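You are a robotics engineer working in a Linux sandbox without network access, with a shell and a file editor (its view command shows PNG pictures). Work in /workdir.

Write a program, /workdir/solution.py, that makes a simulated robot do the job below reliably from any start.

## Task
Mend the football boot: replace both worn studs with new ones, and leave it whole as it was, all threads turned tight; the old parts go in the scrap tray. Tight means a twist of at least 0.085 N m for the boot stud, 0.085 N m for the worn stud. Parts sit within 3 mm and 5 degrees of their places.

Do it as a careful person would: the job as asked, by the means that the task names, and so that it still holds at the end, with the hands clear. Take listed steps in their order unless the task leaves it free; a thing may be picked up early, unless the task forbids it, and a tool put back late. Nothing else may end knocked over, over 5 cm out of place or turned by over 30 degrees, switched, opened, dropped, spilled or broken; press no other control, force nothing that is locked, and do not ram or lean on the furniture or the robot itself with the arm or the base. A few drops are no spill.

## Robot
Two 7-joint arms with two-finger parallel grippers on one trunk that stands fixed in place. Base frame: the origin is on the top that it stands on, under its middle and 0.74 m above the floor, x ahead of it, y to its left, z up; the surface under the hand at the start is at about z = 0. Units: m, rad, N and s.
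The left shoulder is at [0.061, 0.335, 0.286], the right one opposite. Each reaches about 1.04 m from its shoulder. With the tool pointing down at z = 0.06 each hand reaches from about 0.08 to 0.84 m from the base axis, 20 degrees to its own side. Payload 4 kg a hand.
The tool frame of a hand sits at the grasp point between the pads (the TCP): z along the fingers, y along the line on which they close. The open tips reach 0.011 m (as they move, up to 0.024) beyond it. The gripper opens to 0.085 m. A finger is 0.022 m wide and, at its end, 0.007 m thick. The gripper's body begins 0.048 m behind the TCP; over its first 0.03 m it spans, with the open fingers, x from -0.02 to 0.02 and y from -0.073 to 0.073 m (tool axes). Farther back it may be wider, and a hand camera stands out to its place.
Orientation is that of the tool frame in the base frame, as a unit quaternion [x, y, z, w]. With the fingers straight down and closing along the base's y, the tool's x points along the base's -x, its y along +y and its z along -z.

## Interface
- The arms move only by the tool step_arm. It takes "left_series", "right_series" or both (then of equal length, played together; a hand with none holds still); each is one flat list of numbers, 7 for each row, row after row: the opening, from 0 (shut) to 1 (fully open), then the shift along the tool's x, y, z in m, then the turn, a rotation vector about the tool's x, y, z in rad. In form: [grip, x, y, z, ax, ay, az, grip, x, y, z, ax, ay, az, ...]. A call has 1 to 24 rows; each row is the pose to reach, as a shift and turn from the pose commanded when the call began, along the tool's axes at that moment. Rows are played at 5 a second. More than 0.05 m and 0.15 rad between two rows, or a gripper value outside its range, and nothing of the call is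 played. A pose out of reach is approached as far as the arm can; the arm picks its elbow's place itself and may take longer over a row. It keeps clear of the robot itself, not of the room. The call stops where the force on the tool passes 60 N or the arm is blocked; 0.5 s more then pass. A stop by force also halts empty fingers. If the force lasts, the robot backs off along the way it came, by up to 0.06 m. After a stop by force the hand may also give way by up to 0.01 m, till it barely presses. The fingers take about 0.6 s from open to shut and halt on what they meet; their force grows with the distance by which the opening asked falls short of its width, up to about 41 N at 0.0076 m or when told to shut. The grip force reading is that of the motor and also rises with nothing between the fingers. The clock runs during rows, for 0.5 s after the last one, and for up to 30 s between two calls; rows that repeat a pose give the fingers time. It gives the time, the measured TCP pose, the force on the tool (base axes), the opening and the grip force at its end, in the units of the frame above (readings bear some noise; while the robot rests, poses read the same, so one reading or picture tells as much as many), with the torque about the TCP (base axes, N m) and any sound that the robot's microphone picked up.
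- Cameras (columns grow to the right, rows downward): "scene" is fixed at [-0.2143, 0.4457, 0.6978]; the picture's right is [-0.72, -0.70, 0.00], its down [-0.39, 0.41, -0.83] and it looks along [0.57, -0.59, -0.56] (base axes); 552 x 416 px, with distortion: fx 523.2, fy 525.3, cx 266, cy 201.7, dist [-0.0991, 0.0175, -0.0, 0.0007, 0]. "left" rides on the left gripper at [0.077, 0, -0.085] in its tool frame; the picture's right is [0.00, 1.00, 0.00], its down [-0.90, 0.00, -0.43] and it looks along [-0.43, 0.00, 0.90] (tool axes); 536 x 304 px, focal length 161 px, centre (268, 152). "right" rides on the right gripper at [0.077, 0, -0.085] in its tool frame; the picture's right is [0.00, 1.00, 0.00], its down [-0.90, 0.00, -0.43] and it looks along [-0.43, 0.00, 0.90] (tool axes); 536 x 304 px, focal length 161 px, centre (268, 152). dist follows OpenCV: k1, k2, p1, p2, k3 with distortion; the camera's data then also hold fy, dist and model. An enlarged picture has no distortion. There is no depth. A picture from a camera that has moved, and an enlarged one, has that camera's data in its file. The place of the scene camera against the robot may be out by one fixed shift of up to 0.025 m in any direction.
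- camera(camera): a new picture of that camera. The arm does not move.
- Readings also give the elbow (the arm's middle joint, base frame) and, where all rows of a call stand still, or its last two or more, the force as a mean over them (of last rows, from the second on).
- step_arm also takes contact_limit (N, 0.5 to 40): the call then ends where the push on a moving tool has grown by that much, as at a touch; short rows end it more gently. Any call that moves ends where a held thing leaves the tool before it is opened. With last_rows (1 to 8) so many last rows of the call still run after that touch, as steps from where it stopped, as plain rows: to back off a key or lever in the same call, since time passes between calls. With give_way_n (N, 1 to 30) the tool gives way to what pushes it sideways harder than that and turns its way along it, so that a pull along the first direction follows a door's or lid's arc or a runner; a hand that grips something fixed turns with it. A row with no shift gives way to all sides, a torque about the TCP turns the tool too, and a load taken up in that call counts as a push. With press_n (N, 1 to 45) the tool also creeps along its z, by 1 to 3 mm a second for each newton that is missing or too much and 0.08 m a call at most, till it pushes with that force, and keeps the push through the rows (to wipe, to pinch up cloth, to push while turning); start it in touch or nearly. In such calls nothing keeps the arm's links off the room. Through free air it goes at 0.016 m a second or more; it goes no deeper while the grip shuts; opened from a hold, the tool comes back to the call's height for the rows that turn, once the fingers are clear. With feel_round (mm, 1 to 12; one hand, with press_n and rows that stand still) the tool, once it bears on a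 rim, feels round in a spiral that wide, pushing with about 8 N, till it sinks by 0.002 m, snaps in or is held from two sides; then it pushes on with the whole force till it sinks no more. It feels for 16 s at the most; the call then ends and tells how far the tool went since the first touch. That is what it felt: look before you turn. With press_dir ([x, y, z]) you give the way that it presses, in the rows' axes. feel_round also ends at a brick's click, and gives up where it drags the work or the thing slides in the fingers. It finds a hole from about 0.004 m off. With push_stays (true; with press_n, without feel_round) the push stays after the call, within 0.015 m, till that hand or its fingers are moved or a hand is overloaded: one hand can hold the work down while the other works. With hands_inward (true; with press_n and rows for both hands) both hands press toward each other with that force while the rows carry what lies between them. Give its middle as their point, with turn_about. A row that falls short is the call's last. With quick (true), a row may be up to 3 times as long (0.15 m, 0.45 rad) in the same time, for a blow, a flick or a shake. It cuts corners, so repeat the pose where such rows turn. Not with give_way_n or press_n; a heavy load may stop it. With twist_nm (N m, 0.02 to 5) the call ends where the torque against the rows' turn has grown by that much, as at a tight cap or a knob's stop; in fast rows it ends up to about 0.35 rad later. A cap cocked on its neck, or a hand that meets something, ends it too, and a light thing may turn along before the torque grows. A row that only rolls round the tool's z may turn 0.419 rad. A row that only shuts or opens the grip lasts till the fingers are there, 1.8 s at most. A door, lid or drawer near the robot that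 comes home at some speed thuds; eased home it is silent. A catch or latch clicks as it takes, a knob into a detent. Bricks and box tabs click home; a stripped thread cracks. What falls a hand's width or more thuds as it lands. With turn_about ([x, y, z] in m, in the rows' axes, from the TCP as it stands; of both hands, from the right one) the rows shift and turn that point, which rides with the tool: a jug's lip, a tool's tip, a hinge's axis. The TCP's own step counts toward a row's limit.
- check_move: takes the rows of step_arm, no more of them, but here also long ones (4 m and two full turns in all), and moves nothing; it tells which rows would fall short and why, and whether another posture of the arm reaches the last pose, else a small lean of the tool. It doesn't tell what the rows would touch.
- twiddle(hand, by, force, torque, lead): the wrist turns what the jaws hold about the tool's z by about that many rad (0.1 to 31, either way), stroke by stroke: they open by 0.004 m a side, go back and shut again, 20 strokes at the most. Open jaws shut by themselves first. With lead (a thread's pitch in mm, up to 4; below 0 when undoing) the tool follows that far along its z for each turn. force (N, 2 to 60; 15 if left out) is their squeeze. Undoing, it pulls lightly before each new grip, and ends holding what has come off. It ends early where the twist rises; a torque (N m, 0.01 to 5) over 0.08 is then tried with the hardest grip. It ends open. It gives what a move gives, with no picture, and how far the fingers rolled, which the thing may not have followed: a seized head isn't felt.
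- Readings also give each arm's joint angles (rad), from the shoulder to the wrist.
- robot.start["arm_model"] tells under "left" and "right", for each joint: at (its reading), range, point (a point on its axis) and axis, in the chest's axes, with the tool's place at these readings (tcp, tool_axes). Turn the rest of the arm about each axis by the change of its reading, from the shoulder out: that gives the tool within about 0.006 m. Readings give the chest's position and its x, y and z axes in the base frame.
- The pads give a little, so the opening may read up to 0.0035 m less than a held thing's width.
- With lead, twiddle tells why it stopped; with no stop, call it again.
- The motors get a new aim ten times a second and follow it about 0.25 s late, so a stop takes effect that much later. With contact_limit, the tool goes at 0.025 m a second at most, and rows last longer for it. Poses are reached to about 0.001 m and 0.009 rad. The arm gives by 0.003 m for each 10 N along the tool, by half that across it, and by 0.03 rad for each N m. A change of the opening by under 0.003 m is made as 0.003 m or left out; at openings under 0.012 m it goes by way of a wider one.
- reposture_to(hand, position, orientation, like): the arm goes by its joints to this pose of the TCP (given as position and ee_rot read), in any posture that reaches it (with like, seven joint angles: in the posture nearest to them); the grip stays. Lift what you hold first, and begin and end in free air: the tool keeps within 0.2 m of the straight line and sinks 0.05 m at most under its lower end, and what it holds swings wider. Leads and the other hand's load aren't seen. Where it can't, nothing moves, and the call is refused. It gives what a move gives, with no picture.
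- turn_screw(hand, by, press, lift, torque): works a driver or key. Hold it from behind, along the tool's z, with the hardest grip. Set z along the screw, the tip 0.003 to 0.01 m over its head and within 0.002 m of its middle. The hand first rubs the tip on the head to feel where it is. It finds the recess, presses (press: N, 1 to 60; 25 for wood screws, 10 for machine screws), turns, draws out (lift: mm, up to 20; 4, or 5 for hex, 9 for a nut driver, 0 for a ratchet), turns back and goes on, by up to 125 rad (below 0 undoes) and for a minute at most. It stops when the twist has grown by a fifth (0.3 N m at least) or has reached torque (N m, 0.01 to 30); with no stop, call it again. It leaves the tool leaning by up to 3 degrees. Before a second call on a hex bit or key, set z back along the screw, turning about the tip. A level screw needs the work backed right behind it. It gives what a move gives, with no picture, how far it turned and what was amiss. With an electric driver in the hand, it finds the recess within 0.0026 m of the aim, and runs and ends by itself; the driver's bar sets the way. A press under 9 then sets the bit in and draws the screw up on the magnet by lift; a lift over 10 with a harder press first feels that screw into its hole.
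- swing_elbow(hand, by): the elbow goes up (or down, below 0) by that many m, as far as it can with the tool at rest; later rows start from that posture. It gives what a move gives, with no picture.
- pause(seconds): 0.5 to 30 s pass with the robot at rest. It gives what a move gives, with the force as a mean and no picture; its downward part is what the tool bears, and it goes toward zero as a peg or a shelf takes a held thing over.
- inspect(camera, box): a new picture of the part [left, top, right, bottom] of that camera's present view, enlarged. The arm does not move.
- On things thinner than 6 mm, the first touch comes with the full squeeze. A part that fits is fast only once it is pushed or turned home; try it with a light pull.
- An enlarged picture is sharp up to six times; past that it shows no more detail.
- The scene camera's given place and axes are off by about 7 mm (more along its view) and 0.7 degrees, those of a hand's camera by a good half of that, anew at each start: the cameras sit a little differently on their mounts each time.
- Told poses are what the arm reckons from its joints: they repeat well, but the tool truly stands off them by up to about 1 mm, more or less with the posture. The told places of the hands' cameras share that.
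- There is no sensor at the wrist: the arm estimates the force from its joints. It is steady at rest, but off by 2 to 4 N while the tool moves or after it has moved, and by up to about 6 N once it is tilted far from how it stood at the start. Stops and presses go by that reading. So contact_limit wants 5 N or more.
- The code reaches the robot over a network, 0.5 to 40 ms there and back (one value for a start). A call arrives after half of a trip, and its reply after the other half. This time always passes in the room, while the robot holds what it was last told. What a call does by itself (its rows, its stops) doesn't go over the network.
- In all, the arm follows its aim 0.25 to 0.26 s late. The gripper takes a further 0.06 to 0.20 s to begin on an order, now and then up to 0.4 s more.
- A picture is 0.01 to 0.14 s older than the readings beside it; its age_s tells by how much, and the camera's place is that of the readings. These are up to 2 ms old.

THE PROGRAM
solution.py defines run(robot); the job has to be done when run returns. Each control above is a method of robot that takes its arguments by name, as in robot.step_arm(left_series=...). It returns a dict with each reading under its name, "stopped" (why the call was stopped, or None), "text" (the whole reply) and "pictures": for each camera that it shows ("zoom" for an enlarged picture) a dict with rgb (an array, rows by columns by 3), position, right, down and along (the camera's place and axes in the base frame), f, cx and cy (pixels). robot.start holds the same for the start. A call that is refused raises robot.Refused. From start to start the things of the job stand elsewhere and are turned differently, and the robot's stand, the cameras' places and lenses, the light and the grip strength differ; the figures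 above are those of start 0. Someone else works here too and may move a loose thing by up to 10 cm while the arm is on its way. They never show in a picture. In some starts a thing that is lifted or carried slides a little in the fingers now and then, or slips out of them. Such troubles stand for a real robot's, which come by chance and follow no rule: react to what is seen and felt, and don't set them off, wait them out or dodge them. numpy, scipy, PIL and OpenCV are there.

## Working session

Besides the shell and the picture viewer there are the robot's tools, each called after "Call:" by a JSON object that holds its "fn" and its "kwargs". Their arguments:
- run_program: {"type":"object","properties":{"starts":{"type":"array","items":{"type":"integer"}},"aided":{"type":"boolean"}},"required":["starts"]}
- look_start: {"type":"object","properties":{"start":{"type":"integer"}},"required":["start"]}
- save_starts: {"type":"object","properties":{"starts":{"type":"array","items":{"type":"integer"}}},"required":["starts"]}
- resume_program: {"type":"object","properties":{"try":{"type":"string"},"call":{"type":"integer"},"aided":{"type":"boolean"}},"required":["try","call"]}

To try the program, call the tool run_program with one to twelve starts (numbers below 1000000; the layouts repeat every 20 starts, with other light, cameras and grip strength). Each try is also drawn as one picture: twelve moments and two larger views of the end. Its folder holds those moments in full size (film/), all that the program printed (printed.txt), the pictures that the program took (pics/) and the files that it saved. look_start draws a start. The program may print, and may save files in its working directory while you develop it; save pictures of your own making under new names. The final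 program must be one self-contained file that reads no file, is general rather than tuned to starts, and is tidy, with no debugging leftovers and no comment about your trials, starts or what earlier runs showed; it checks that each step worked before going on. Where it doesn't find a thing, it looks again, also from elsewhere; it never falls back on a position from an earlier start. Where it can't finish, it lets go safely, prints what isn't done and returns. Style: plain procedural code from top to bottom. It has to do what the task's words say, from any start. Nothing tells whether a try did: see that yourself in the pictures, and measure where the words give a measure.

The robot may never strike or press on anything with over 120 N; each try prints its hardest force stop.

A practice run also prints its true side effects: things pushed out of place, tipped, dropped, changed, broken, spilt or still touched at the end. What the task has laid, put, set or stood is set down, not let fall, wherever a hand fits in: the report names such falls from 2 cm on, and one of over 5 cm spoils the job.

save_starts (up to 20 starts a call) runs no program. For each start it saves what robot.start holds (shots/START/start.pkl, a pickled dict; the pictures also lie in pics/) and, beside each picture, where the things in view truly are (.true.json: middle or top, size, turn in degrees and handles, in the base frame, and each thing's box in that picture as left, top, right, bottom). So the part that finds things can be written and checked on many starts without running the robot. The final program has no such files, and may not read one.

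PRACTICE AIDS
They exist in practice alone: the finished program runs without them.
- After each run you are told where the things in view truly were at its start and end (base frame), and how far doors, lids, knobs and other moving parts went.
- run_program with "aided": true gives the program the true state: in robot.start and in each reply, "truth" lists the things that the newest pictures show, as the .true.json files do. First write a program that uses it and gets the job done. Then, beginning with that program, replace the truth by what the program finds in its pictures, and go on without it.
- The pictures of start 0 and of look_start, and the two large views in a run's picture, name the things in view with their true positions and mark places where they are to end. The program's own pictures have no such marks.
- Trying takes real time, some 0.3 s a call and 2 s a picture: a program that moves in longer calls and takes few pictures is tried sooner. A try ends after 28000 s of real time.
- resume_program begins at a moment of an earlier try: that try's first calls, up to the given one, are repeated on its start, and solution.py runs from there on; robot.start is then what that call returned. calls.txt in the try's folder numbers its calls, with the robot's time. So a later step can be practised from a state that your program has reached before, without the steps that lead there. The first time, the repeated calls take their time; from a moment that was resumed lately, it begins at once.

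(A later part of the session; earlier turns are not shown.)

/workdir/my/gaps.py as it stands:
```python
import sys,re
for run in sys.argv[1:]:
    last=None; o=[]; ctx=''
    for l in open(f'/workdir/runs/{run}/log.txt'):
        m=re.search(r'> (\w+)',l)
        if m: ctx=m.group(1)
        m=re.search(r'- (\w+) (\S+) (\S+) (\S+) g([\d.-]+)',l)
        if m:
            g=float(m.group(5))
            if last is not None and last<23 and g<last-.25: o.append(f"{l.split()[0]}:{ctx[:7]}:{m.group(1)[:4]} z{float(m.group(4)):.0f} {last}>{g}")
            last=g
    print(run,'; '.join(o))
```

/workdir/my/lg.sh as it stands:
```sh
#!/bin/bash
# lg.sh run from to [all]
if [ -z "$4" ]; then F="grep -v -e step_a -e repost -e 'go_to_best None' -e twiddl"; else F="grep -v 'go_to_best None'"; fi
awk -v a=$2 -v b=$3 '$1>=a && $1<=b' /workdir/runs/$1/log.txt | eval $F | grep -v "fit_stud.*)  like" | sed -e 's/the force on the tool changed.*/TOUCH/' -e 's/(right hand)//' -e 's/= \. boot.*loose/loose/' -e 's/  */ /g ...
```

Call:
{"fn": "run_program", "kwargs": {"starts": [32,23,31,26], "aided": true}}

```text
start 32: the program ran to its end; ended at 1318 s after 313 calls; force stops 0; side effects: none; picture: runs/022_start32/film.png
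truly, at the start (base frame, m): boot stud middle [0.315, -0.167, 0.008], turned 144.0 degrees; boot stud middle [0.322, 0.104, 0.13], turned 180.0 degrees; boot stud middle [0.274, -0.028, 0.13], turned 180.0 degrees; boot stud middle [0.278, -0.159, 0.008], turned -127.0 degrees; boot stud middle [0.273, -0.081, 0.13], turned 180.0 degrees; boot stud middle [0.331, -0.081, 0.13], turned 180.0 degrees; worn stud middle [0.283, 0.104, 0.127], turned 180.0 degrees; worn stud middle [0.335, -0.028, 0.127], turned 180.0 degrees; scrap tin top [0.275, 0.245, 0.004], turned -90.0 degrees; stud chart middle [0.627, -0.082, 0.133], turned -103.0 degrees; scrap tray middle [0.275, 0.245, 0.014], turned -90.0 degrees; stud holder middle [0.285, -0.215, 0.011], turned -90.0 degrees; dubbin can middle [0.69, -0.48, 0.039], turned -90.0 degrees
truly, at the end (base frame, m): boot stud middle [0.335, -0.028, 0.13], turned -110.0 degrees; boot stud middle [0.322, 0.104, 0.13], turned 180.0 degrees; boot stud middle [0.274, -0.028, 0.13], turned 180.0 degrees; boot stud middle [0.283, 0.104, 0.13], turned 90.0 degrees; boot stud middle [0.273, -0.081, 0.13], turned 180.0 degrees; boot stud middle [0.331, -0.081, 0.13], turned 180.0 degrees; worn stud middle [0.26, 0.222, 0.013], turned 180.0 degrees; worn stud middle [0.258, 0.269, 0.013], turned -180.0 degrees; scrap tin top [0.275, 0.245, 0.004], turned -90.0 degrees; stud holder middle [0.285, -0.215, 0.011], turned -90.0 degrees; stud chart middle [0.627, -0.082, 0.133], turned -103.0 degrees; scrap tray middle [0.275, 0.245, 0.014], turned -90.0 degrees

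start 23: the program ran to its end; ended at 434 s after 191 calls; force stops 0; side effects: none; picture: runs/022_start23/film.png
truly, at the start (base frame, m): boot stud middle [0.204, -0.005, 0.008], turned -126.0 degrees; boot stud middle [0.321, 0.054, 0.13], turned 180.0 degrees; boot stud middle [0.274, -0.078, 0.13], turned 180.0 degrees; boot stud middle [0.234, -0.207, 0.008], turned -15.0 degrees; boot stud middle [0.273, -0.131, 0.13], turned 180.0 degrees; boot stud middle [0.331, -0.131, 0.13], turned 180.0 degrees; worn stud middle [0.283, 0.054, 0.127], turned 180.0 degrees; worn stud middle [0.335, -0.078, 0.127], turned 180.0 degrees; scrap tin top [0.275, 0.195, 0.004], turned -90.0 degrees; scrap tray middle [0.275, 0.195, 0.014], turned -90.0 degrees; stud chart middle [0.577, -0.132, 0.133], turned -95.0 degrees; stud holder middle [0.285, -0.265, 0.011], turned -90.0 degrees
truly, at the end (base frame, m): boot stud middle [0.288, 0.217, 0.015], turned -121.0 degrees; boot stud middle [0.321, 0.054, 0.13], turned 180.0 degrees; boot stud middle [0.274, -0.078, 0.13], turned 180.0 degrees; boot stud middle [0.29, 0.165, 0.015], turned 128.0 degrees; boot stud middle [0.273, -0.131, 0.13], turned 180.0 degrees; boot stud middle [0.331, -0.131, 0.13], turned 180.0 degrees; worn stud middle [0.335, -0.078, 0.127], turned 180.0 degrees; scrap tin top [0.275, 0.195, 0.004], turned -90.0 degrees; scrap tray middle [0.275, 0.195, 0.014], turned -90.0 degrees; stud chart middle [0.577, -0.132, 0.133], turned -95.0 degrees

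start 31: the program crashed; ended at 2008 s after 2539 calls; force stops 0; side effects: none; picture: runs/022_start31/film.png
truly, at the start (base frame, m): boot stud middle [0.245, -0.109, 0.008], turned 132.0 degrees; boot stud middle [0.321, 0.104, 0.13], turned 180.0 degrees; boot stud middle [0.274, -0.028, 0.13], turned 180.0 degrees; boot stud middle [0.238, 0.058, 0.008], turned -1.0 degrees; boot stud middle [0.273, -0.081, 0.13], turned 180.0 degrees; boot stud middle [0.331, -0.081, 0.13], turned 180.0 degrees; worn stud middle [0.283, 0.104, 0.127], turned 180.0 degrees; worn stud middle [0.335, -0.028, 0.127], turned 180.0 degrees; scrap tin top [0.275, 0.245, 0.004], turned -90.0 degrees; stud holder middle [0.32, -0.093, 0.011], turned -95.0 degrees; scrap tray middle [0.275, 0.245, 0.014], turned -90.0 degrees; stud chart middle [0.588, 0.058, 0.133], turned -93.0 degrees
truly, at the end (base frame, m): boot stud middle [0.321, 0.104, 0.13], turned 180.0 degrees; boot stud middle [0.274, -0.028, 0.13], turned 180.0 degrees; boot stud middle [0.238, 0.058, 0.008], turned -1.0 degrees; boot stud middle [0.273, -0.081, 0.13], turned 180.0 degrees; boot stud middle [0.331, -0.081, 0.13], turned 180.0 degrees; worn stud middle [0.283, 0.104, 0.127], turned 180.0 degrees; worn stud middle [0.335, -0.028, 0.127], turned 180.0 degrees; scrap tin top [0.275, 0.245, 0.004], turned -90.0 degrees; stud holder middle [0.322, -0.093, 0.011], turned -95.0 degrees; stud chart middle [0.588, 0.058, 0.133], turned -93.0 degrees
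) / 2) or swing(joints)
                                                                                        ~~~~~^^^^^^^^
  File "solution.py", line 284, in swing
    return "refused" if abs(joints - now).max() < 0.2 else swing((now + joints) / 2) or swing(joints)
                                                                                        ~~~~~^^^^^^^^
  File "solution.py", line 284, in swing
    return "refused" if abs(joints - now).max() < 0.2 else swing((now + joints) / 2) or swing(joints)
                                                           ~~~~~^^^^^^^^^^^^^^^^^^^^
  [Previous line repeated 973 more times]
  File "solution.py", line 281, in swing
    return act("reposture_to", hand=known["hand"], position=pose[:3, 3].tolist(),
           ~~~^^^^^^^^^^^^^^^^^^^^^^^^^^^^^^^^^^^^^^^^^^^^^^^^^^^^^^^^^^^^^^^^^^^
               orientation=Rotation.from_matrix(pose[:3, :3]).as_quat().tolist(), like=np.asarray(joints).tolist())["stopped"]
               ^^^^^^^^^^^^^^^^^^^^^^^^^^^^^^^^^^^^^^^^^^^^^^^^^^^^^^^^^^^^^^^^^^^^^^^^^^^^^^^^^^^^^^^^^^^^^^^^^^^^
  File "solution.py", line 240, in act
    known["reading"] = getattr(known["robot"], control)(**arguments)
                       ~~~~~~~~~~~~~~~~~~~~~~~~~~~~~~~~^^^^^^^^^^^^^
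  File "solution.py", line 923, in call
    r = getattr(self._r, name)(**kw)
    ~~~~~~~~~^^^^^^^^^^^^^^^^^^^^^^^^^^^^^^^^^^^^^^^^^^^^^^^^^^^^^^^^^^^^^^^^^^^^^^^^^^^^^^^^^^^^
    for chunk in iterable:
                 ^^^^^^^^
    yield from _iterencode_dict(o, _current_indent_level)
    yield from chunks
    yield from chunks
    yield buf + _floatstr(value)
                ~~~~~~~~~^^^^^^^
RecursionError: maximum recursion depth exceeded

start 26: the program ran to its end; ended at 446 s after 207 calls; force stops 0; side effects: none; picture: runs/022_start26/film.png
truly, at the start (base frame, m): boot stud middle [0.334, -0.058, 0.008], turned -67.0 degrees; boot stud middle [0.322, 0.204, 0.13], turned 180.0 degrees; boot stud middle [0.274, 0.072, 0.13], turned 180.0 degrees; boot stud middle [0.197, 0.053, 0.008], turned 45.0 degrees; boot stud middle [0.273, 0.019, 0.13], turned 180.0 degrees; boot stud middle [0.331, 0.019, 0.13], turned 180.0 degrees; worn stud middle [0.283, 0.204, 0.127], turned 180.0 degrees; worn stud middle [0.335, 0.072, 0.127], turned 180.0 degrees; scrap tin top [0.406, 0.252, 0.004], turned -80.0 degrees; bundle of soles middle [0.691, 0.55, 0.012], turned -6.0 degrees; stud chart middle [0.614, -0.013, 0.133], turned -89.0 degrees; stud holder middle [0.294, -0.032, 0.011], turned -54.0 degrees; scrap tray middle [0.406, 0.252, 0.014], turned -80.0 degrees
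truly, at the end (base frame, m): boot stud middle [0.392, 0.272, 0.015], turned -180.0 degrees; boot stud middle [0.322, 0.204, 0.13], turned 180.0 degrees; boot stud middle [0.274, 0.072, 0.13], turned 180.0 degrees; boot stud middle [0.4, 0.224, 0.015], turned -121.0 degrees; boot stud middle [0.273, 0.019, 0.13], turned 180.0 degrees; boot stud middle [0.331, 0.019, 0.13], turned 180.0 degrees; worn stud middle [0.283, 0.204, 0.127], turned 180.0 degrees; worn stud middle [0.335, 0.072, 0.127], turned 180.0 degrees; scrap tin top [0.406, 0.252, 0.004], turned -80.0 degrees; scrap tray middle [0.406, 0.252, 0.014], turned -80.0 degrees; stud chart middle [0.614, -0.013, 0.133], turned -89.0 degrees; stud holder middle [0.294, -0.032, 0.011], turned -54.0 degrees
```

```bash
cd /workdir/my; W=200 ./lg.sh 022_start31 0 110 all | grep -v "fit_stud.*like 0.[0-3]" | head -90; grep -c REFUSED ../runs/022_start31/log.txt
```

```text
 1 2 - repost 488.3 328.8 930.0 g85.1 F [-1.0, -1.3, 2.8] 
 2 4 - step_a 362.4 -103.0 379.9 g85.1 F [0.5, -0.4, -2.7] 
 2 4 > survey .
 3 6 - repost 230.1 -79.8 339.9 g85.1 F [0.5, -0.9, -1.4] 
 5 11 - repost 249.9 100.0 339.6 g85.1 F [-1.1, -0.9, -1.3] 
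 7 15 - repost 369.7 -59.9 339.8 g85.1 F [-2.7, -0.5, 0.6] 
 9 19 - repost 280.1 -270.0 340.2 g85.1 F [0.1, 0.5, -0.5] 
 10 19 < survey loose 
 10 19 > refine_mount [0.3350 -0.0300 0.1280] worn
 11 27 - repost 334.5 -29.3 351.4 g85.1 F [-1.9, -2.3, 0.9] 
 12 28 - step_a 335.4 -30.7 352.5 g85.1 F [-2.4, -1.2, 0.2] 
 14 29 - step_a 335.2 -31.0 202.0 g85.1 F [-0.2, 0.6, 0.0] 
 16 34 - step_a 334.9 -29.9 202.1 g85.1 F [-0.5, -1.3, -0.1] 
 18 38 - step_a 334.6 -30.0 202.2 g85.1 F [-1.9, -0.2, -3.1] 
 20 40 - step_a 335.3 -30.4 352.5 g85.1 F [0.3, -0.8, -0.9] 
 21 40 < refine_mount = None boot [0.3020 -0.0020 0.0000] tray [0.2780 0.2420 1.5708] holder [0.3200 -0.0960 1.5184] chart [0.5920 0.0580 1.5446] mount [0.0020 -0.0034 -0.0007 0.0087 -0.0010 0.0049] l
 21 40 > fetch new .
 21 40 > work_with right
 21 40 < work_with = None 
 21 40 > survey . new 0.025
 22 48 - repost 229.8 -80.2 340.0 g85.1 F [-0.1, -0.8, -0.6] 
 24 48 < fit_stud new [0.2360 0.0580 0.0080] = (P(237.5 55.2 8.0 h80 l-54),0.432) TRUE boot [0.238, 0.058, 0.008] y-1.0 t102 like 0.87 0.02
 25 48 < fit_stud new [0.2460 -0.1100 0.0080] = (P(242.5 -111.1 8.0 h16 l-54),0.408) TRUE boot [0.245, -0.109, 0.008] y132.0 t90 like 0.90 0.09
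 28 56 - repost 250.1 100.3 340.4 g85.1 F [-1.4, -1.3, -0.6] 
 30 56 < fit_stud new [0.2440 -0.1140 0.0080] = (P(244.9 -111.8 8.0 h-54 l-54),0.506) TRUE boot [0.245, -0.109, 0.008] y132.0 t90 like 0.90 0.03
 34 64 - repost 369.7 -60.4 340.5 g85.1 F [-2.0, -1.1, -0.5] 
 41 71 - repost 280.1 -270.3 340.4 g85.1 F [-0.3, 0.2, 1.0] 
 45 71 < survey loose P(237.5 55.2 8.0 h80 l-54) P(244.9 -111.8 8.0 h-54 l-54)
 45 71 > work_with right
 45 71 < work_with = None 
 45 71 > take P(244.9 -111.8 8.0 h-54 l-54) new
 46 82 - step_a 280.2 -270.2 340.3 g27.7 F [-0.2, 0.1, 1.1] 
 47 86 - repost 254.0 -274.1 405.8 g27.7 F [-0.5, 0.0, -2.3] 
 48 88 - repost 282.5 -174.2 259.4 g27.7 F [-2.2, -1.9, -0.7] 
 49 91 - repost 189.7 -73.6 108.5 g27.7 F [-0.8, -0.3, -0.5] 
 49 91 < go_to_best [0.2449 -0.1118 0.0080] . = 281 of 3456 room -4 tool P(237.4 -105.8 27.0 h146 l55) q [ 1.6 0.5 0. 2.1 0.6 0.9 -2.7]
 50 91 < fit_stud new [0.2449 -0.1118 0.0080] = (P(243.5 -112.3 8.0 h-138 l-0),0.524) TRUE boot [0.245, -0.109, 0.008] y132.0 t90 like 0.85 0.12
 50 91 < take = P(243.5 -112.3 8.0 h-138 l-0) 
 50 91 > take P(243.5 -112.3 8.0 h-138 l-0) new
 51 96 - repost 215.5 -101.0 123.5 g27.7 F [-1.4, -1.5, -1.6] 
 51 96 < go_to_best [0.2435 -0.1123 0.0080] . = 1223 of 3456 room -1 tool P(240.3 -109.1 27.0 h162 l75) q [ 1.2 0.3 -0. 2.4 0.5 0.6 -2. ]
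 52 96 < fit_stud new [0.2435 -0.1123 0.0080] = (P(243.4 -112.4 8.0 h-138 l-0),0.622) TRUE boot [0.245, -0.109, 0.008] y132.0 t90 like 0.89 0.11
 53 98 - step_a 215.4 -101.1 123.5 g27.7 F [-1.3, -1.5, -1.5] 
 54 101 - step_a 232.5 -107.4 56.4 g27.7 F [-1.0, 1.0, -0.1] 
 54 101 > pinch P(240.2 -109.2 27.0 h162 l75) P(243.4 -112.4 8.0 h-138 l-0)
 55 103 - step_a 239.6 -109.0 32.7 g27.7 F [-1.9, -0.1, -0.2] 
 56 105 - step_a 240.5 -108.3 26.6 g27.7 F [-1.7, 0.4, -0.4] 
 57 107 - step_a 240.5 -108.5 26.7 g22.8 F [-1.7, 0.5, -0.3] 
 57 107 < pinch = None held P(-0.9 0.0 19.0 h-90 l-0)
 58 108 - step_a 239.5 -109.6 33.8 g22.8 F [-0.6, 0.1, -2.0] 
 59 112 - step_a 215.0 -101.5 123.6 g22.8 F [-1.9, 0.1, -2.4] 
 59 112 < take = None 
 59 112 > lay_in_the_open
 60 112 REFUSED reposture_to it found no way there; nothing moved
 61 118 - repost 204.4 -136.1 178.4 g22.8 F [-1.4, -1.0, -1.0] 
 62 118 REFUSED reposture_to it found no way there; nothing moved
 63 118 REFUSED reposture_to it found no way there; nothing moved
 64 120 - step_a 203.9 -135.6 208.3 g22.8 F [-2.4, -1.8, -1.9] 
 65 123 - repost 260.0 -209.6 123.1 g22.8 F [-2.3, 0.1, 0.4] 
 65 123 < go_to_best [0.1400 -0.4200 0.0080] . = 1725 of 5892 room 20 tool P(260.0 -236.0 26.6 h90 l75) q [ 0.8 0.3 0. 2.3 0.3 0.8 -2.6]
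 66 128 - step_a 260.0 -236.4 34.5 g22.8 F [-2.9, -0.6, 0.6] 
 67 130 - step_a 260.1 -235.3 26.4 g22.8 F [-1.4, -2.2, 1.0] stopped in row 12 : TOUCH
 68 132 - step_a 260.1 -235.3 26.3 g28.1 F [-1.2, -2.5, 0.8] 
 69 132 - step_a 259.8 -235.6 33.8 g28.1 F [-1.2, -1.8, -1.1] 
 70 137 - step_a 260.1 -209.6 122.9 g28.1 F [-2.4, -2.7, -2.3] 
 70 137 < lay_in_the_open = P(260.0 -240.0 8.0 h180 l-0) 
 71 137 < fit_stud new [0.2600 -0.2400 0.0080] = (P(256.2 -240.8 8.0 h150 l-0),0.633) TRUE boot [0.259, -0.241, 0.008] y59.0 t90 like 0.92 0.05
 71 137 > take P(256.2 -240.8 8.0 h150 l-0) new
 72 141 - repost 286.4 -183.2 196.5 g28.1 F [-1.9, -1.3, -1.1] 
 73 144 - repost 543.5 -98.6 336.1 g28.1 F [-2.9, -1.2, -2.5] 
 74 147 - repost 540.5 -75.3 352.5 g28.1 F [-1.1, -1.2, -2.5] 
 75 150 - repost 395.4 -294.4 271.0 g28.1 F [0.2, 1.0, 0.3] 
 76 153 - repost 330.5 -283.9 89.1 g28.1 F [-0.2, -0.7, 2.4] 
 76 153 < go_to_best [0.2562 -0.2408 0.0080] . = 94 of 3456 room 29 tool P(264.9 -245.8 25.6 h-30 l40) q [-0.1 0.9 0. 1.7 2.8 -1.4 -0.2]
 77 153 < fit_stud new [0.2562 -0.2408 0.0080] = (P(255.8 -240.6 8.0 h150 l-0),0.730) TRUE boot [0.259, -0.241, 0.008] y59.0 t90 like 0.95 0.05
 78 154 - step_a 331.0 -284.1 90.4 g28.1 F [-0.5, -1.0, 1.7] 
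 79 158 - step_a 284.4 -257.2 45.5 g28.1 F [-0.2, -1.5, 0.0] 
 80 158 < fit_stud new [0.2558 -0.2406 0.0080] = (P(256.0 -240.7 8.0 h150 l-0),0.662) TRUE boot [0.259, -0.241, 0.008] y59.0 t90 like 0.96 0.05
 80 158 > pinch P(264.7 -245.7 25.6 h-30 l40) P(256.0 -240.7 8.0 h150 l-0)
 81 161 - step_a 267.6 -247.8 29.6 g28.1 F [0.0, -1.7, 2.0] 
 82 162 - step_a 264.7 -245.2 25.4 g28.1 F [0.1, -1.3, 1.4] 
 83 164 - step_a 264.7 -245.3 25.4 g18.2 F [0.1, -1.3, 1.4] 
 83 164 < pinch = None held P(-7.0 -0.0 18.7 h180 l50)
 84 164 - step_a 267.4 -247.6 31.0 g18.2 F [-0.4, -0.4, -0.4] 
 85 169 - step_a 332.1 -284.0 89.6 g18.2 F [-1.2, -0.5, 0.3] 
 85 169 < take = None 
 85 169 > lay_in_the_open
 86 176 - repost 396.4 -292.3 273.2 g18.2 F [-1.8, -1.0, -1.4] 
 87 179 - repost 571.5 -145.9 377.1 g18.2 F [-2.8, 0.2, -2.5] 
 88 179 REFUSED reposture_to it found no way there; nothing moved
981
```

```bash
cd /workdir; python my/t21.py 022; cd my; python gaps.py 022_start32; awk '/> start_thread/,/< tighten/' ../runs/022_start32/log.txt | sed -e 's/the force on the tool changed.*/TOUCH/' -e 's/  */ /g' | cut -c1-150
```

```text
022_start23 mount [-1.954 -2.642  0.004  5.211 -6.761 -0.   ] true? [0]
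   range 0.15 5 img [0.015 0.092] cam err [ 0.408 -0.786] +- [0.485 0.936] world [ 0.526 -1.134 -0.04 ]
   range 0.2 16 img [ 0.012 -0.043] cam err [0.462 0.303] +- [0.999 1.543] world [ 0.795 -1.033  0.144]
   range 0.35 6 img [-0.065 -0.272] cam err [-0.158  1.895] +- [1.311 1.412] world [ 1.117 -1.523  0.275]
022_start26 mount [-2.614  1.346 -2.292 -1.926 -6.819  0.006] true? [0]
   range 0.16 6 img [0.021 0.082] cam err [ 0.018 -0.567] +- [0.76  0.755] world [ 0.55   0.834 -0.033]
   range 0.21 16 img [ 0.014 -0.08 ] cam err [-0.09  -0.198] +- [0.865 0.968] world [ 0.522  0.953 -0.055]
   range 0.37 6 img [ 0.174 -0.293] cam err [ 0.865 -0.287] +- [0.476 0.47 ] world [0.312 0.541 0.108]
022_start31 mount [ 2.005 -3.379 -0.708  8.716 -0.979  4.86 ] true? [0]
   range 0.16 16 img [0.007 0.116] cam err [-0.463  0.604] +- [0.691 0.634] world [ 1.308 -0.633 -0.434]
   range 0.22 58 img [-0.006 -0.057] cam err [0.052 0.309] +- [1.063 0.87 ] world [ 0.783 -1.163 -0.315]
   range 0.35 11 img [ 0.414 -0.434] cam err [-0.699  1.426] +- [0.726 1.018] world [ 0.608 -0.74  -0.326]
022_start32 mount [-4.911 -2.405  5.962  2.896  5.723  0.08 ] true? [0]
   range 0.15 11 img [0.016 0.1  ] cam err [ 0.231 -0.263] +- [0.502 0.52 ] world [-0.44  -0.142 -0.043]
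   range 0.2 23 img [ 0.014 -0.042] cam err [ 0.253 -0.244] +- [0.821 0.695] world [-0.442  0.115 -0.121]
   range 0.38 5 img [-0.112 -0.179] cam err [0.351 0.567] +- [2.041 0.677] world [-0.095  1.567  0.26 ]
022_start32 136:start_t:repo z273 18.5>16.0; 191:pinch:step z122 22.7>18.5; 250:pinch:step z125 18.5>16.0; 277:lay_in_:repo z232 18.5>16.0
135 620 > start_thread [0.2826 0.1049 0.1280]
136 636 - repost 279.7 103.6 272.6 g16.0 F [0.5, 1.4, 1.3] 
137 638 - repost 280.3 102.8 192.3 g16.0 F [0.2, 0.8, 1.7] 
137 638 < go_to_best [0.2826 0.1049 0.1320] = 21 of 36 room 14 tool P(279.6 106.0 152.7 h-20 l89) q [ 1.1 0.5 -0.1 1.6 0.1 1. 2.5]
138 639 - step_a 279.2 103.8 161.4 g16.0 F [-1.3, -1.1, 2.7] 
139 640 - step_a 279.7 102.7 158.1 g16.0 F [-1.0, 0.1, 2.0] 
140 643 - step_a 279.4 101.7 151.9 g16.0 F [0.0, -2.5, 3.3] stopped in row 10 (right hand): TOUCH
141 645 - step_a 279.4 106.1 151.8 g16.0 F [-1.9, -2.4, 5.4] 
142 647 - step_a 279.4 106.1 151.8 g16.0 F [-1.4, -1.9, 0.9] stopped in row 7 (right hand): TOUCH
143 649 - step_a 280.0 106.6 151.9 g27.7 F [-0.1, 0.9, 1.3] 
144 650 - step_a 279.9 106.0 192.1 g27.7 F [0.2, 0.4, 0.5] 
144 650 < start_thread = True 
144 650 > grip_on [0.2826 0.1049 0.1280] new 0.132
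145 651 - repost 282.4 104.8 203.4 g27.7 F [-0.6, 1.1, 0.2] 
145 651 < go_to_best [0.2826 0.1049 0.1320] = 11 of 24 room 15 tool P(282.6 104.9 153.5 h-15 l90) q [ 1.1 0.5 0. 1.5 -0. 1.1 1.8]
146 651 < fit_stud new [0.2826 0.1049 0.1320] = (P(282.6 104.8 132.0 h12 l-90),0.575) TRUE boot [0.283, 0.104, 0.134] y41.0 t0 like 0.86 0.05
147 652 - step_a 282.5 104.5 173.1 g27.7 F [0.4, 1.2, 2.2] 
148 653 - step_a 282.9 104.8 156.4 g27.7 F [-0.2, 1.0, 2.3] 
149 654 - step_a 282.7 105.3 154.0 g27.7 F [-0.6, 0.8, 2.1] 
149 654 < grip_on = True 
149 654 > tighten
150 718 - twiddl 283.6 104.0 152.0 g24.9 F [-0.8, 0.6, 1.7] 17.977 
151 792 - twiddl 284.4 104.7 151.0 g24.9 F [-1.6, 0.0, 1.6] 12.584 the twist at the wrist rose to the torque asked for
152 804 - twiddl 284.4 104.5 151.0 g24.9 F [0.0, -0.2, 0.9] 0.017 the twist at the wrist rose to the torque asked for
152 804 < tighten = True 
294 1133 > start_thread [0.3342 -0.0271 0.1280]
295 1135 - repost 346.6 -249.1 283.6 g18.5 F [0.1, 0.3, -0.6] 
296 1138 - repost 335.8 -37.1 190.6 g18.5 F [-0.4, 0.7, 0.8] 
296 1138 < go_to_best [0.3342 -0.0271 0.1320] = 28 of 36 room 15 tool P(327.5 -35.1 150.5 h50 l74) q [ 0.6 0.3 -0. 2. -0.3 0.8 -1.8]
297 1140 - step_a 336.4 -37.5 158.7 g18.5 F [-0.9, 0.7, 2.0] 
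298 1141 - step_a 336.4 -37.8 156.1 g18.5 F [-0.6, -0.1, 1.4] 
299 1144 - step_a 337.3 -37.5 150.2 g18.5 F [2.0, 0.0, 1.2] stopped in row 11 (right hand): TOUCH
300 1146 - step_a 329.6 -35.1 150.0 g18.5 F [5.4, -2.2, 5.7] 
301 1148 - step_a 329.6 -35.1 150.0 g18.5 F [4.6, 0.1, -0.2] stopped in row 5 (right hand): TOUCH
302 1150 - step_a 329.7 -35.1 150.0 g28.0 F [0.0, -0.2, -0.2] 
303 1151 - step_a 327.0 -35.4 190.1 g28.0 F [-0.2, -0.3, 0.6] 
303 1151 < start_thread = True 
303 1151 > grip_on [0.3342 -0.0271 0.1280] new 0.132
304 1153 - repost 333.7 -27.1 203.1 g28.0 F [-0.8, 0.3, 0.4] 
304 1153 < go_to_best [0.3342 -0.0271 0.1320] = 17 of 24 room 27 tool P(334.2 -27.1 153.5 h75 l90) q [ 0.8 0.3 0. 1.8 -0. 1. -2.7]
305 1153 < fit_stud new [0.3342 -0.0271 0.1320] = (P(334.4 -27.9 132.0 h50 l-90),0.463) TRUE boot [0.335, -0.028, 0.134] y-159.0 t0 like 0.92 0.06
306 1154 - step_a 334.9 -27.9 173.3 g28.0 F [-2.0, 0.8, 2.2] 
307 1156 - step_a 333.9 -28.0 157.1 g28.0 F [-0.3, 1.4, 2.5] 
308 1157 - step_a 334.6 -27.9 153.6 g28.0 F [-0.7, 0.6, 2.4] 
308 1157 < grip_on = True 
308 1157 > tighten
309 1218 - twiddl 335.2 -27.8 151.0 g24.9 F [-0.4, 0.3, 0.5] 13.788 
310 1290 - twiddl 335.5 -28.3 148.9 g24.9 F [-0.5, 1.0, 1.6] 15.708 
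311 1313 - twiddl 335.7 -28.1 148.4 g24.9 F [-0.6, -0.1, 0.3] 0.733 the twist at the wrist rose to the torque asked for
311 1313 < tighten = True 
```

```bash
cd /workdir/my; awk '$1>=85' ../runs/022_start31/log.txt | grep -v -e "fit_stud" -e "^ *File" | head -60 | cut -c1-150; grep -c REFUSED ../runs/022_start{23,26,32}/log.txt; awk '$1>=86 && $1<=100' ../runs/022_start31/calls.txt | cut -c1-420 | head -20
```

```text
 85  169    - step_a 332.1 -284.0 89.6 g18.2 F [-1.2, -0.5, 0.3]  
 85  169   < take = None 
 85  169   > lay_in_the_open
 86  176     - repost 396.4 -292.3 273.2 g18.2 F [-1.8, -1.0, -1.4]  
 87  179     - repost 571.5 -145.9 377.1 g18.2 F [-2.8, 0.2, -2.5]  
 88  179     REFUSED reposture_to it found no way there; nothing moved
 89  181     - repost 612.8 -184.3 405.0 g18.2 F [-1.1, 0.3, -1.6]  
 90  183     - repost 592.4 -249.7 366.2 g18.2 F [-0.6, -0.4, -3.1]  
 91  183     REFUSED reposture_to it found no way there; nothing moved
 92  185     - repost 500.7 -284.6 284.7 g18.2 F [-1.5, -0.4, -0.7]  
 93  187     - repost 352.7 -253.3 213.1 g18.2 F [-0.1, -2.2, -1.2]  
 94  189     - repost 318.9 -262.5 126.2 g18.2 F [-1.8, -1.4, 1.8]  
 94  189    < go_to_best [0.1400 -0.4200 0.0080] . = 2400 of 5892 room 17 tool P(318.8 -263.1 26.7 h-80 l90) q [ 0.2  0.2 -0.   2.3  0.   0.6  1.5]
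 95  193    - step_a 318.9 -263.7 35.0 g18.2 F [-2.4, -1.4, 2.5]  
 96  196    - step_a 318.7 -263.2 27.3 g18.2 F [-0.7, -0.7, 1.8]  stopped in row 12 (right hand): the force on the tool changed by as much as was aske
 97  197    - step_a 318.8 -263.0 27.3 g28.1 F [-0.8, -0.9, 1.8]  
 98  198    - step_a 319.0 -263.1 34.5 g28.1 F [-0.8, 0.1, -0.4]  
 99  202    - step_a 318.2 -262.0 127.0 g28.1 F [-1.3, 0.5, -1.7]  
 99  202   < lay_in_the_open = P(320.0 -270.0 8.0 h100 l-50) 
100  202   > take P(319.5 -270.4 8.0 h100 l-54) new
101  211     - repost 331.0 -336.3 108.6 g28.1 F [-1.6, -0.6, -0.6]  
101  211    < go_to_best [0.3195 -0.2704 0.0080] . = 1736 of 3456 room 34 tool P(321.2 -279.9 27.0 h100 l55) q [-0.5  0.5  0.   2.2 -0.6  1.  -0.4]
103  213    - step_a 326.8 -336.7 109.2 g28.1 F [-1.6, -0.7, -1.3]  
104  216    - step_a 321.7 -296.4 51.5 g28.1 F [-1.0, -1.9, 0.3]  
105  216    > pinch P(320.6 -278.9 27.0 h100 l55) P(318.9 -269.4 8.0 h100 l-54)
106  220     - step_a 320.7 -281.7 32.8 g28.1 F [-0.8, -2.5, -0.3]  
107  222     - step_a 320.8 -279.2 26.5 g28.1 F [-0.7, -2.7, -0.4]  
108  223     - step_a 321.4 -278.4 26.3 g18.2 F [-0.9, -2.5, -0.9]  
108  223    < pinch = None held P(2.4 0.0 20.9 h0 l89)
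109  224    - step_a 320.5 -281.6 33.3 g18.2 F [-1.7, -1.3, -1.7]  
110  228    - step_a 330.2 -336.0 108.3 g17.9 F [-2.4, -0.6, -2.3]  
110  228   < take = None 
110  228  < fetch = True 
110  228  HELD P(2.4 0.0 20.9 h0 l89)
110  228  > scrap
111  232    - repost 404.8 -138.7 212.4 g17.9 F [-1.8, -2.7, 0.7]  
112  235    - repost 248.4 116.2 410.1 g16.0 F [-0.5, -1.8, -0.3]  
113  237    - repost 291.1 215.6 132.8 g16.0 F [-2.6, -2.0, 1.5]  
113  237   < go_to_best None . = 64 of 288 room 6 tool P(291.2 215.9 33.9 h-60 l90) q [1.2 0.8 0.  1.2 0.  1.1 0.9]
115  242   - step_a 291.2 216.1 43.0 g16.0 F [-1.0, -0.4, 0.6]  
116  246   - step_a 291.2 216.2 32.3 g16.0 F [-1.5, -0.7, 1.2]  stopped in row 16 (right hand): the force on the tool changed by as much as was asked;
117  248   - step_a 291.2 216.2 32.2 g27.7 F [-1.6, -0.7, 0.6]  
118  248   - step_a 290.8 215.9 41.4 g27.7 F [-1.4, -1.1, -1.4]  
119  252   - step_a 291.6 215.2 134.1 g27.7 F [0.9, -0.9, -2.0]  
125  252  < scrap = None 
125  252  > fetch new .
125  252   > work_with right
125  252   < work_with = None 
125  252   > survey . new 0.025
126  259    - step_a 291.6 215.2 133.6 g85.1 F [0.9, -0.8, -1.9]  
127  263     - repost 230.2 -80.6 340.7 g85.1 F [-0.9, 1.6, -1.7]  
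127  263    < go_to_best None = 0 of 1 room 133 tool P(230.0 -80.0 340.0 h-0 l85) q [ 1.  -0.1 -0.   1.8  0.1  1.3  2.1]
133  272     - repost 250.3 99.7 339.9 g85.1 F [-0.1, -2.9, -0.5]  
133  272    < go_to_best None = 0 of 1 room 121 tool P(250.0 100.0 340.0 h-80 l82) q [ 1.2  0.5 -0.   1.1  0.1  1.6  0.5]
139  279     - repost 370.0 -60.1 340.0 g85.1 F [-0.4, -0.7, -0.3]  
139  279    < go_to_best None = 0 of 1 room 157 tool P(370.0 -60.0 340.0 h-180 l80) q [ 0.7  0.3  0.   1.3 -0.1  1.6 -0.6]
146  287     - repost 279.3 -270.5 339.8 g85.1 F [-0.9, -0.2, -0.2]  
146  287    < go_to_best None = 0 of 1 room 122 tool P(280.0 -270.0 340.0 h100 l85) q [ 0.1 -0.2 -0.   1.9 -0.1  1.4 -1.5]
152  287   < survey = . boot [0.3040 0.0000 0.0000] tray [0.2780 0.2420 1.5708] holder [0.3220 -0.0960 1.5184] chart [0.5880 0.0520 1.5446] mount [0.0
152  287   > work_with right
../runs/022_start23/log.txt:0
../runs/022_start26/log.txt:3
../runs/022_start32/log.txt:2
86 183.1 s reposture_to
87 185.2 s reposture_to
88 187.3 s reposture_to
89 188.8 s reposture_to
90 193.2 s step_arm
91 196.1 s step_arm
92 197.4 s step_arm
93 198.2 s step_arm
94 202.4 s step_arm
95 202.4 s inspect
96 211.2 s reposture_to
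97 211.3 s inspect
98 212.9 s step_arm
99 216.2 s step_arm
100 216.3 s inspect
```

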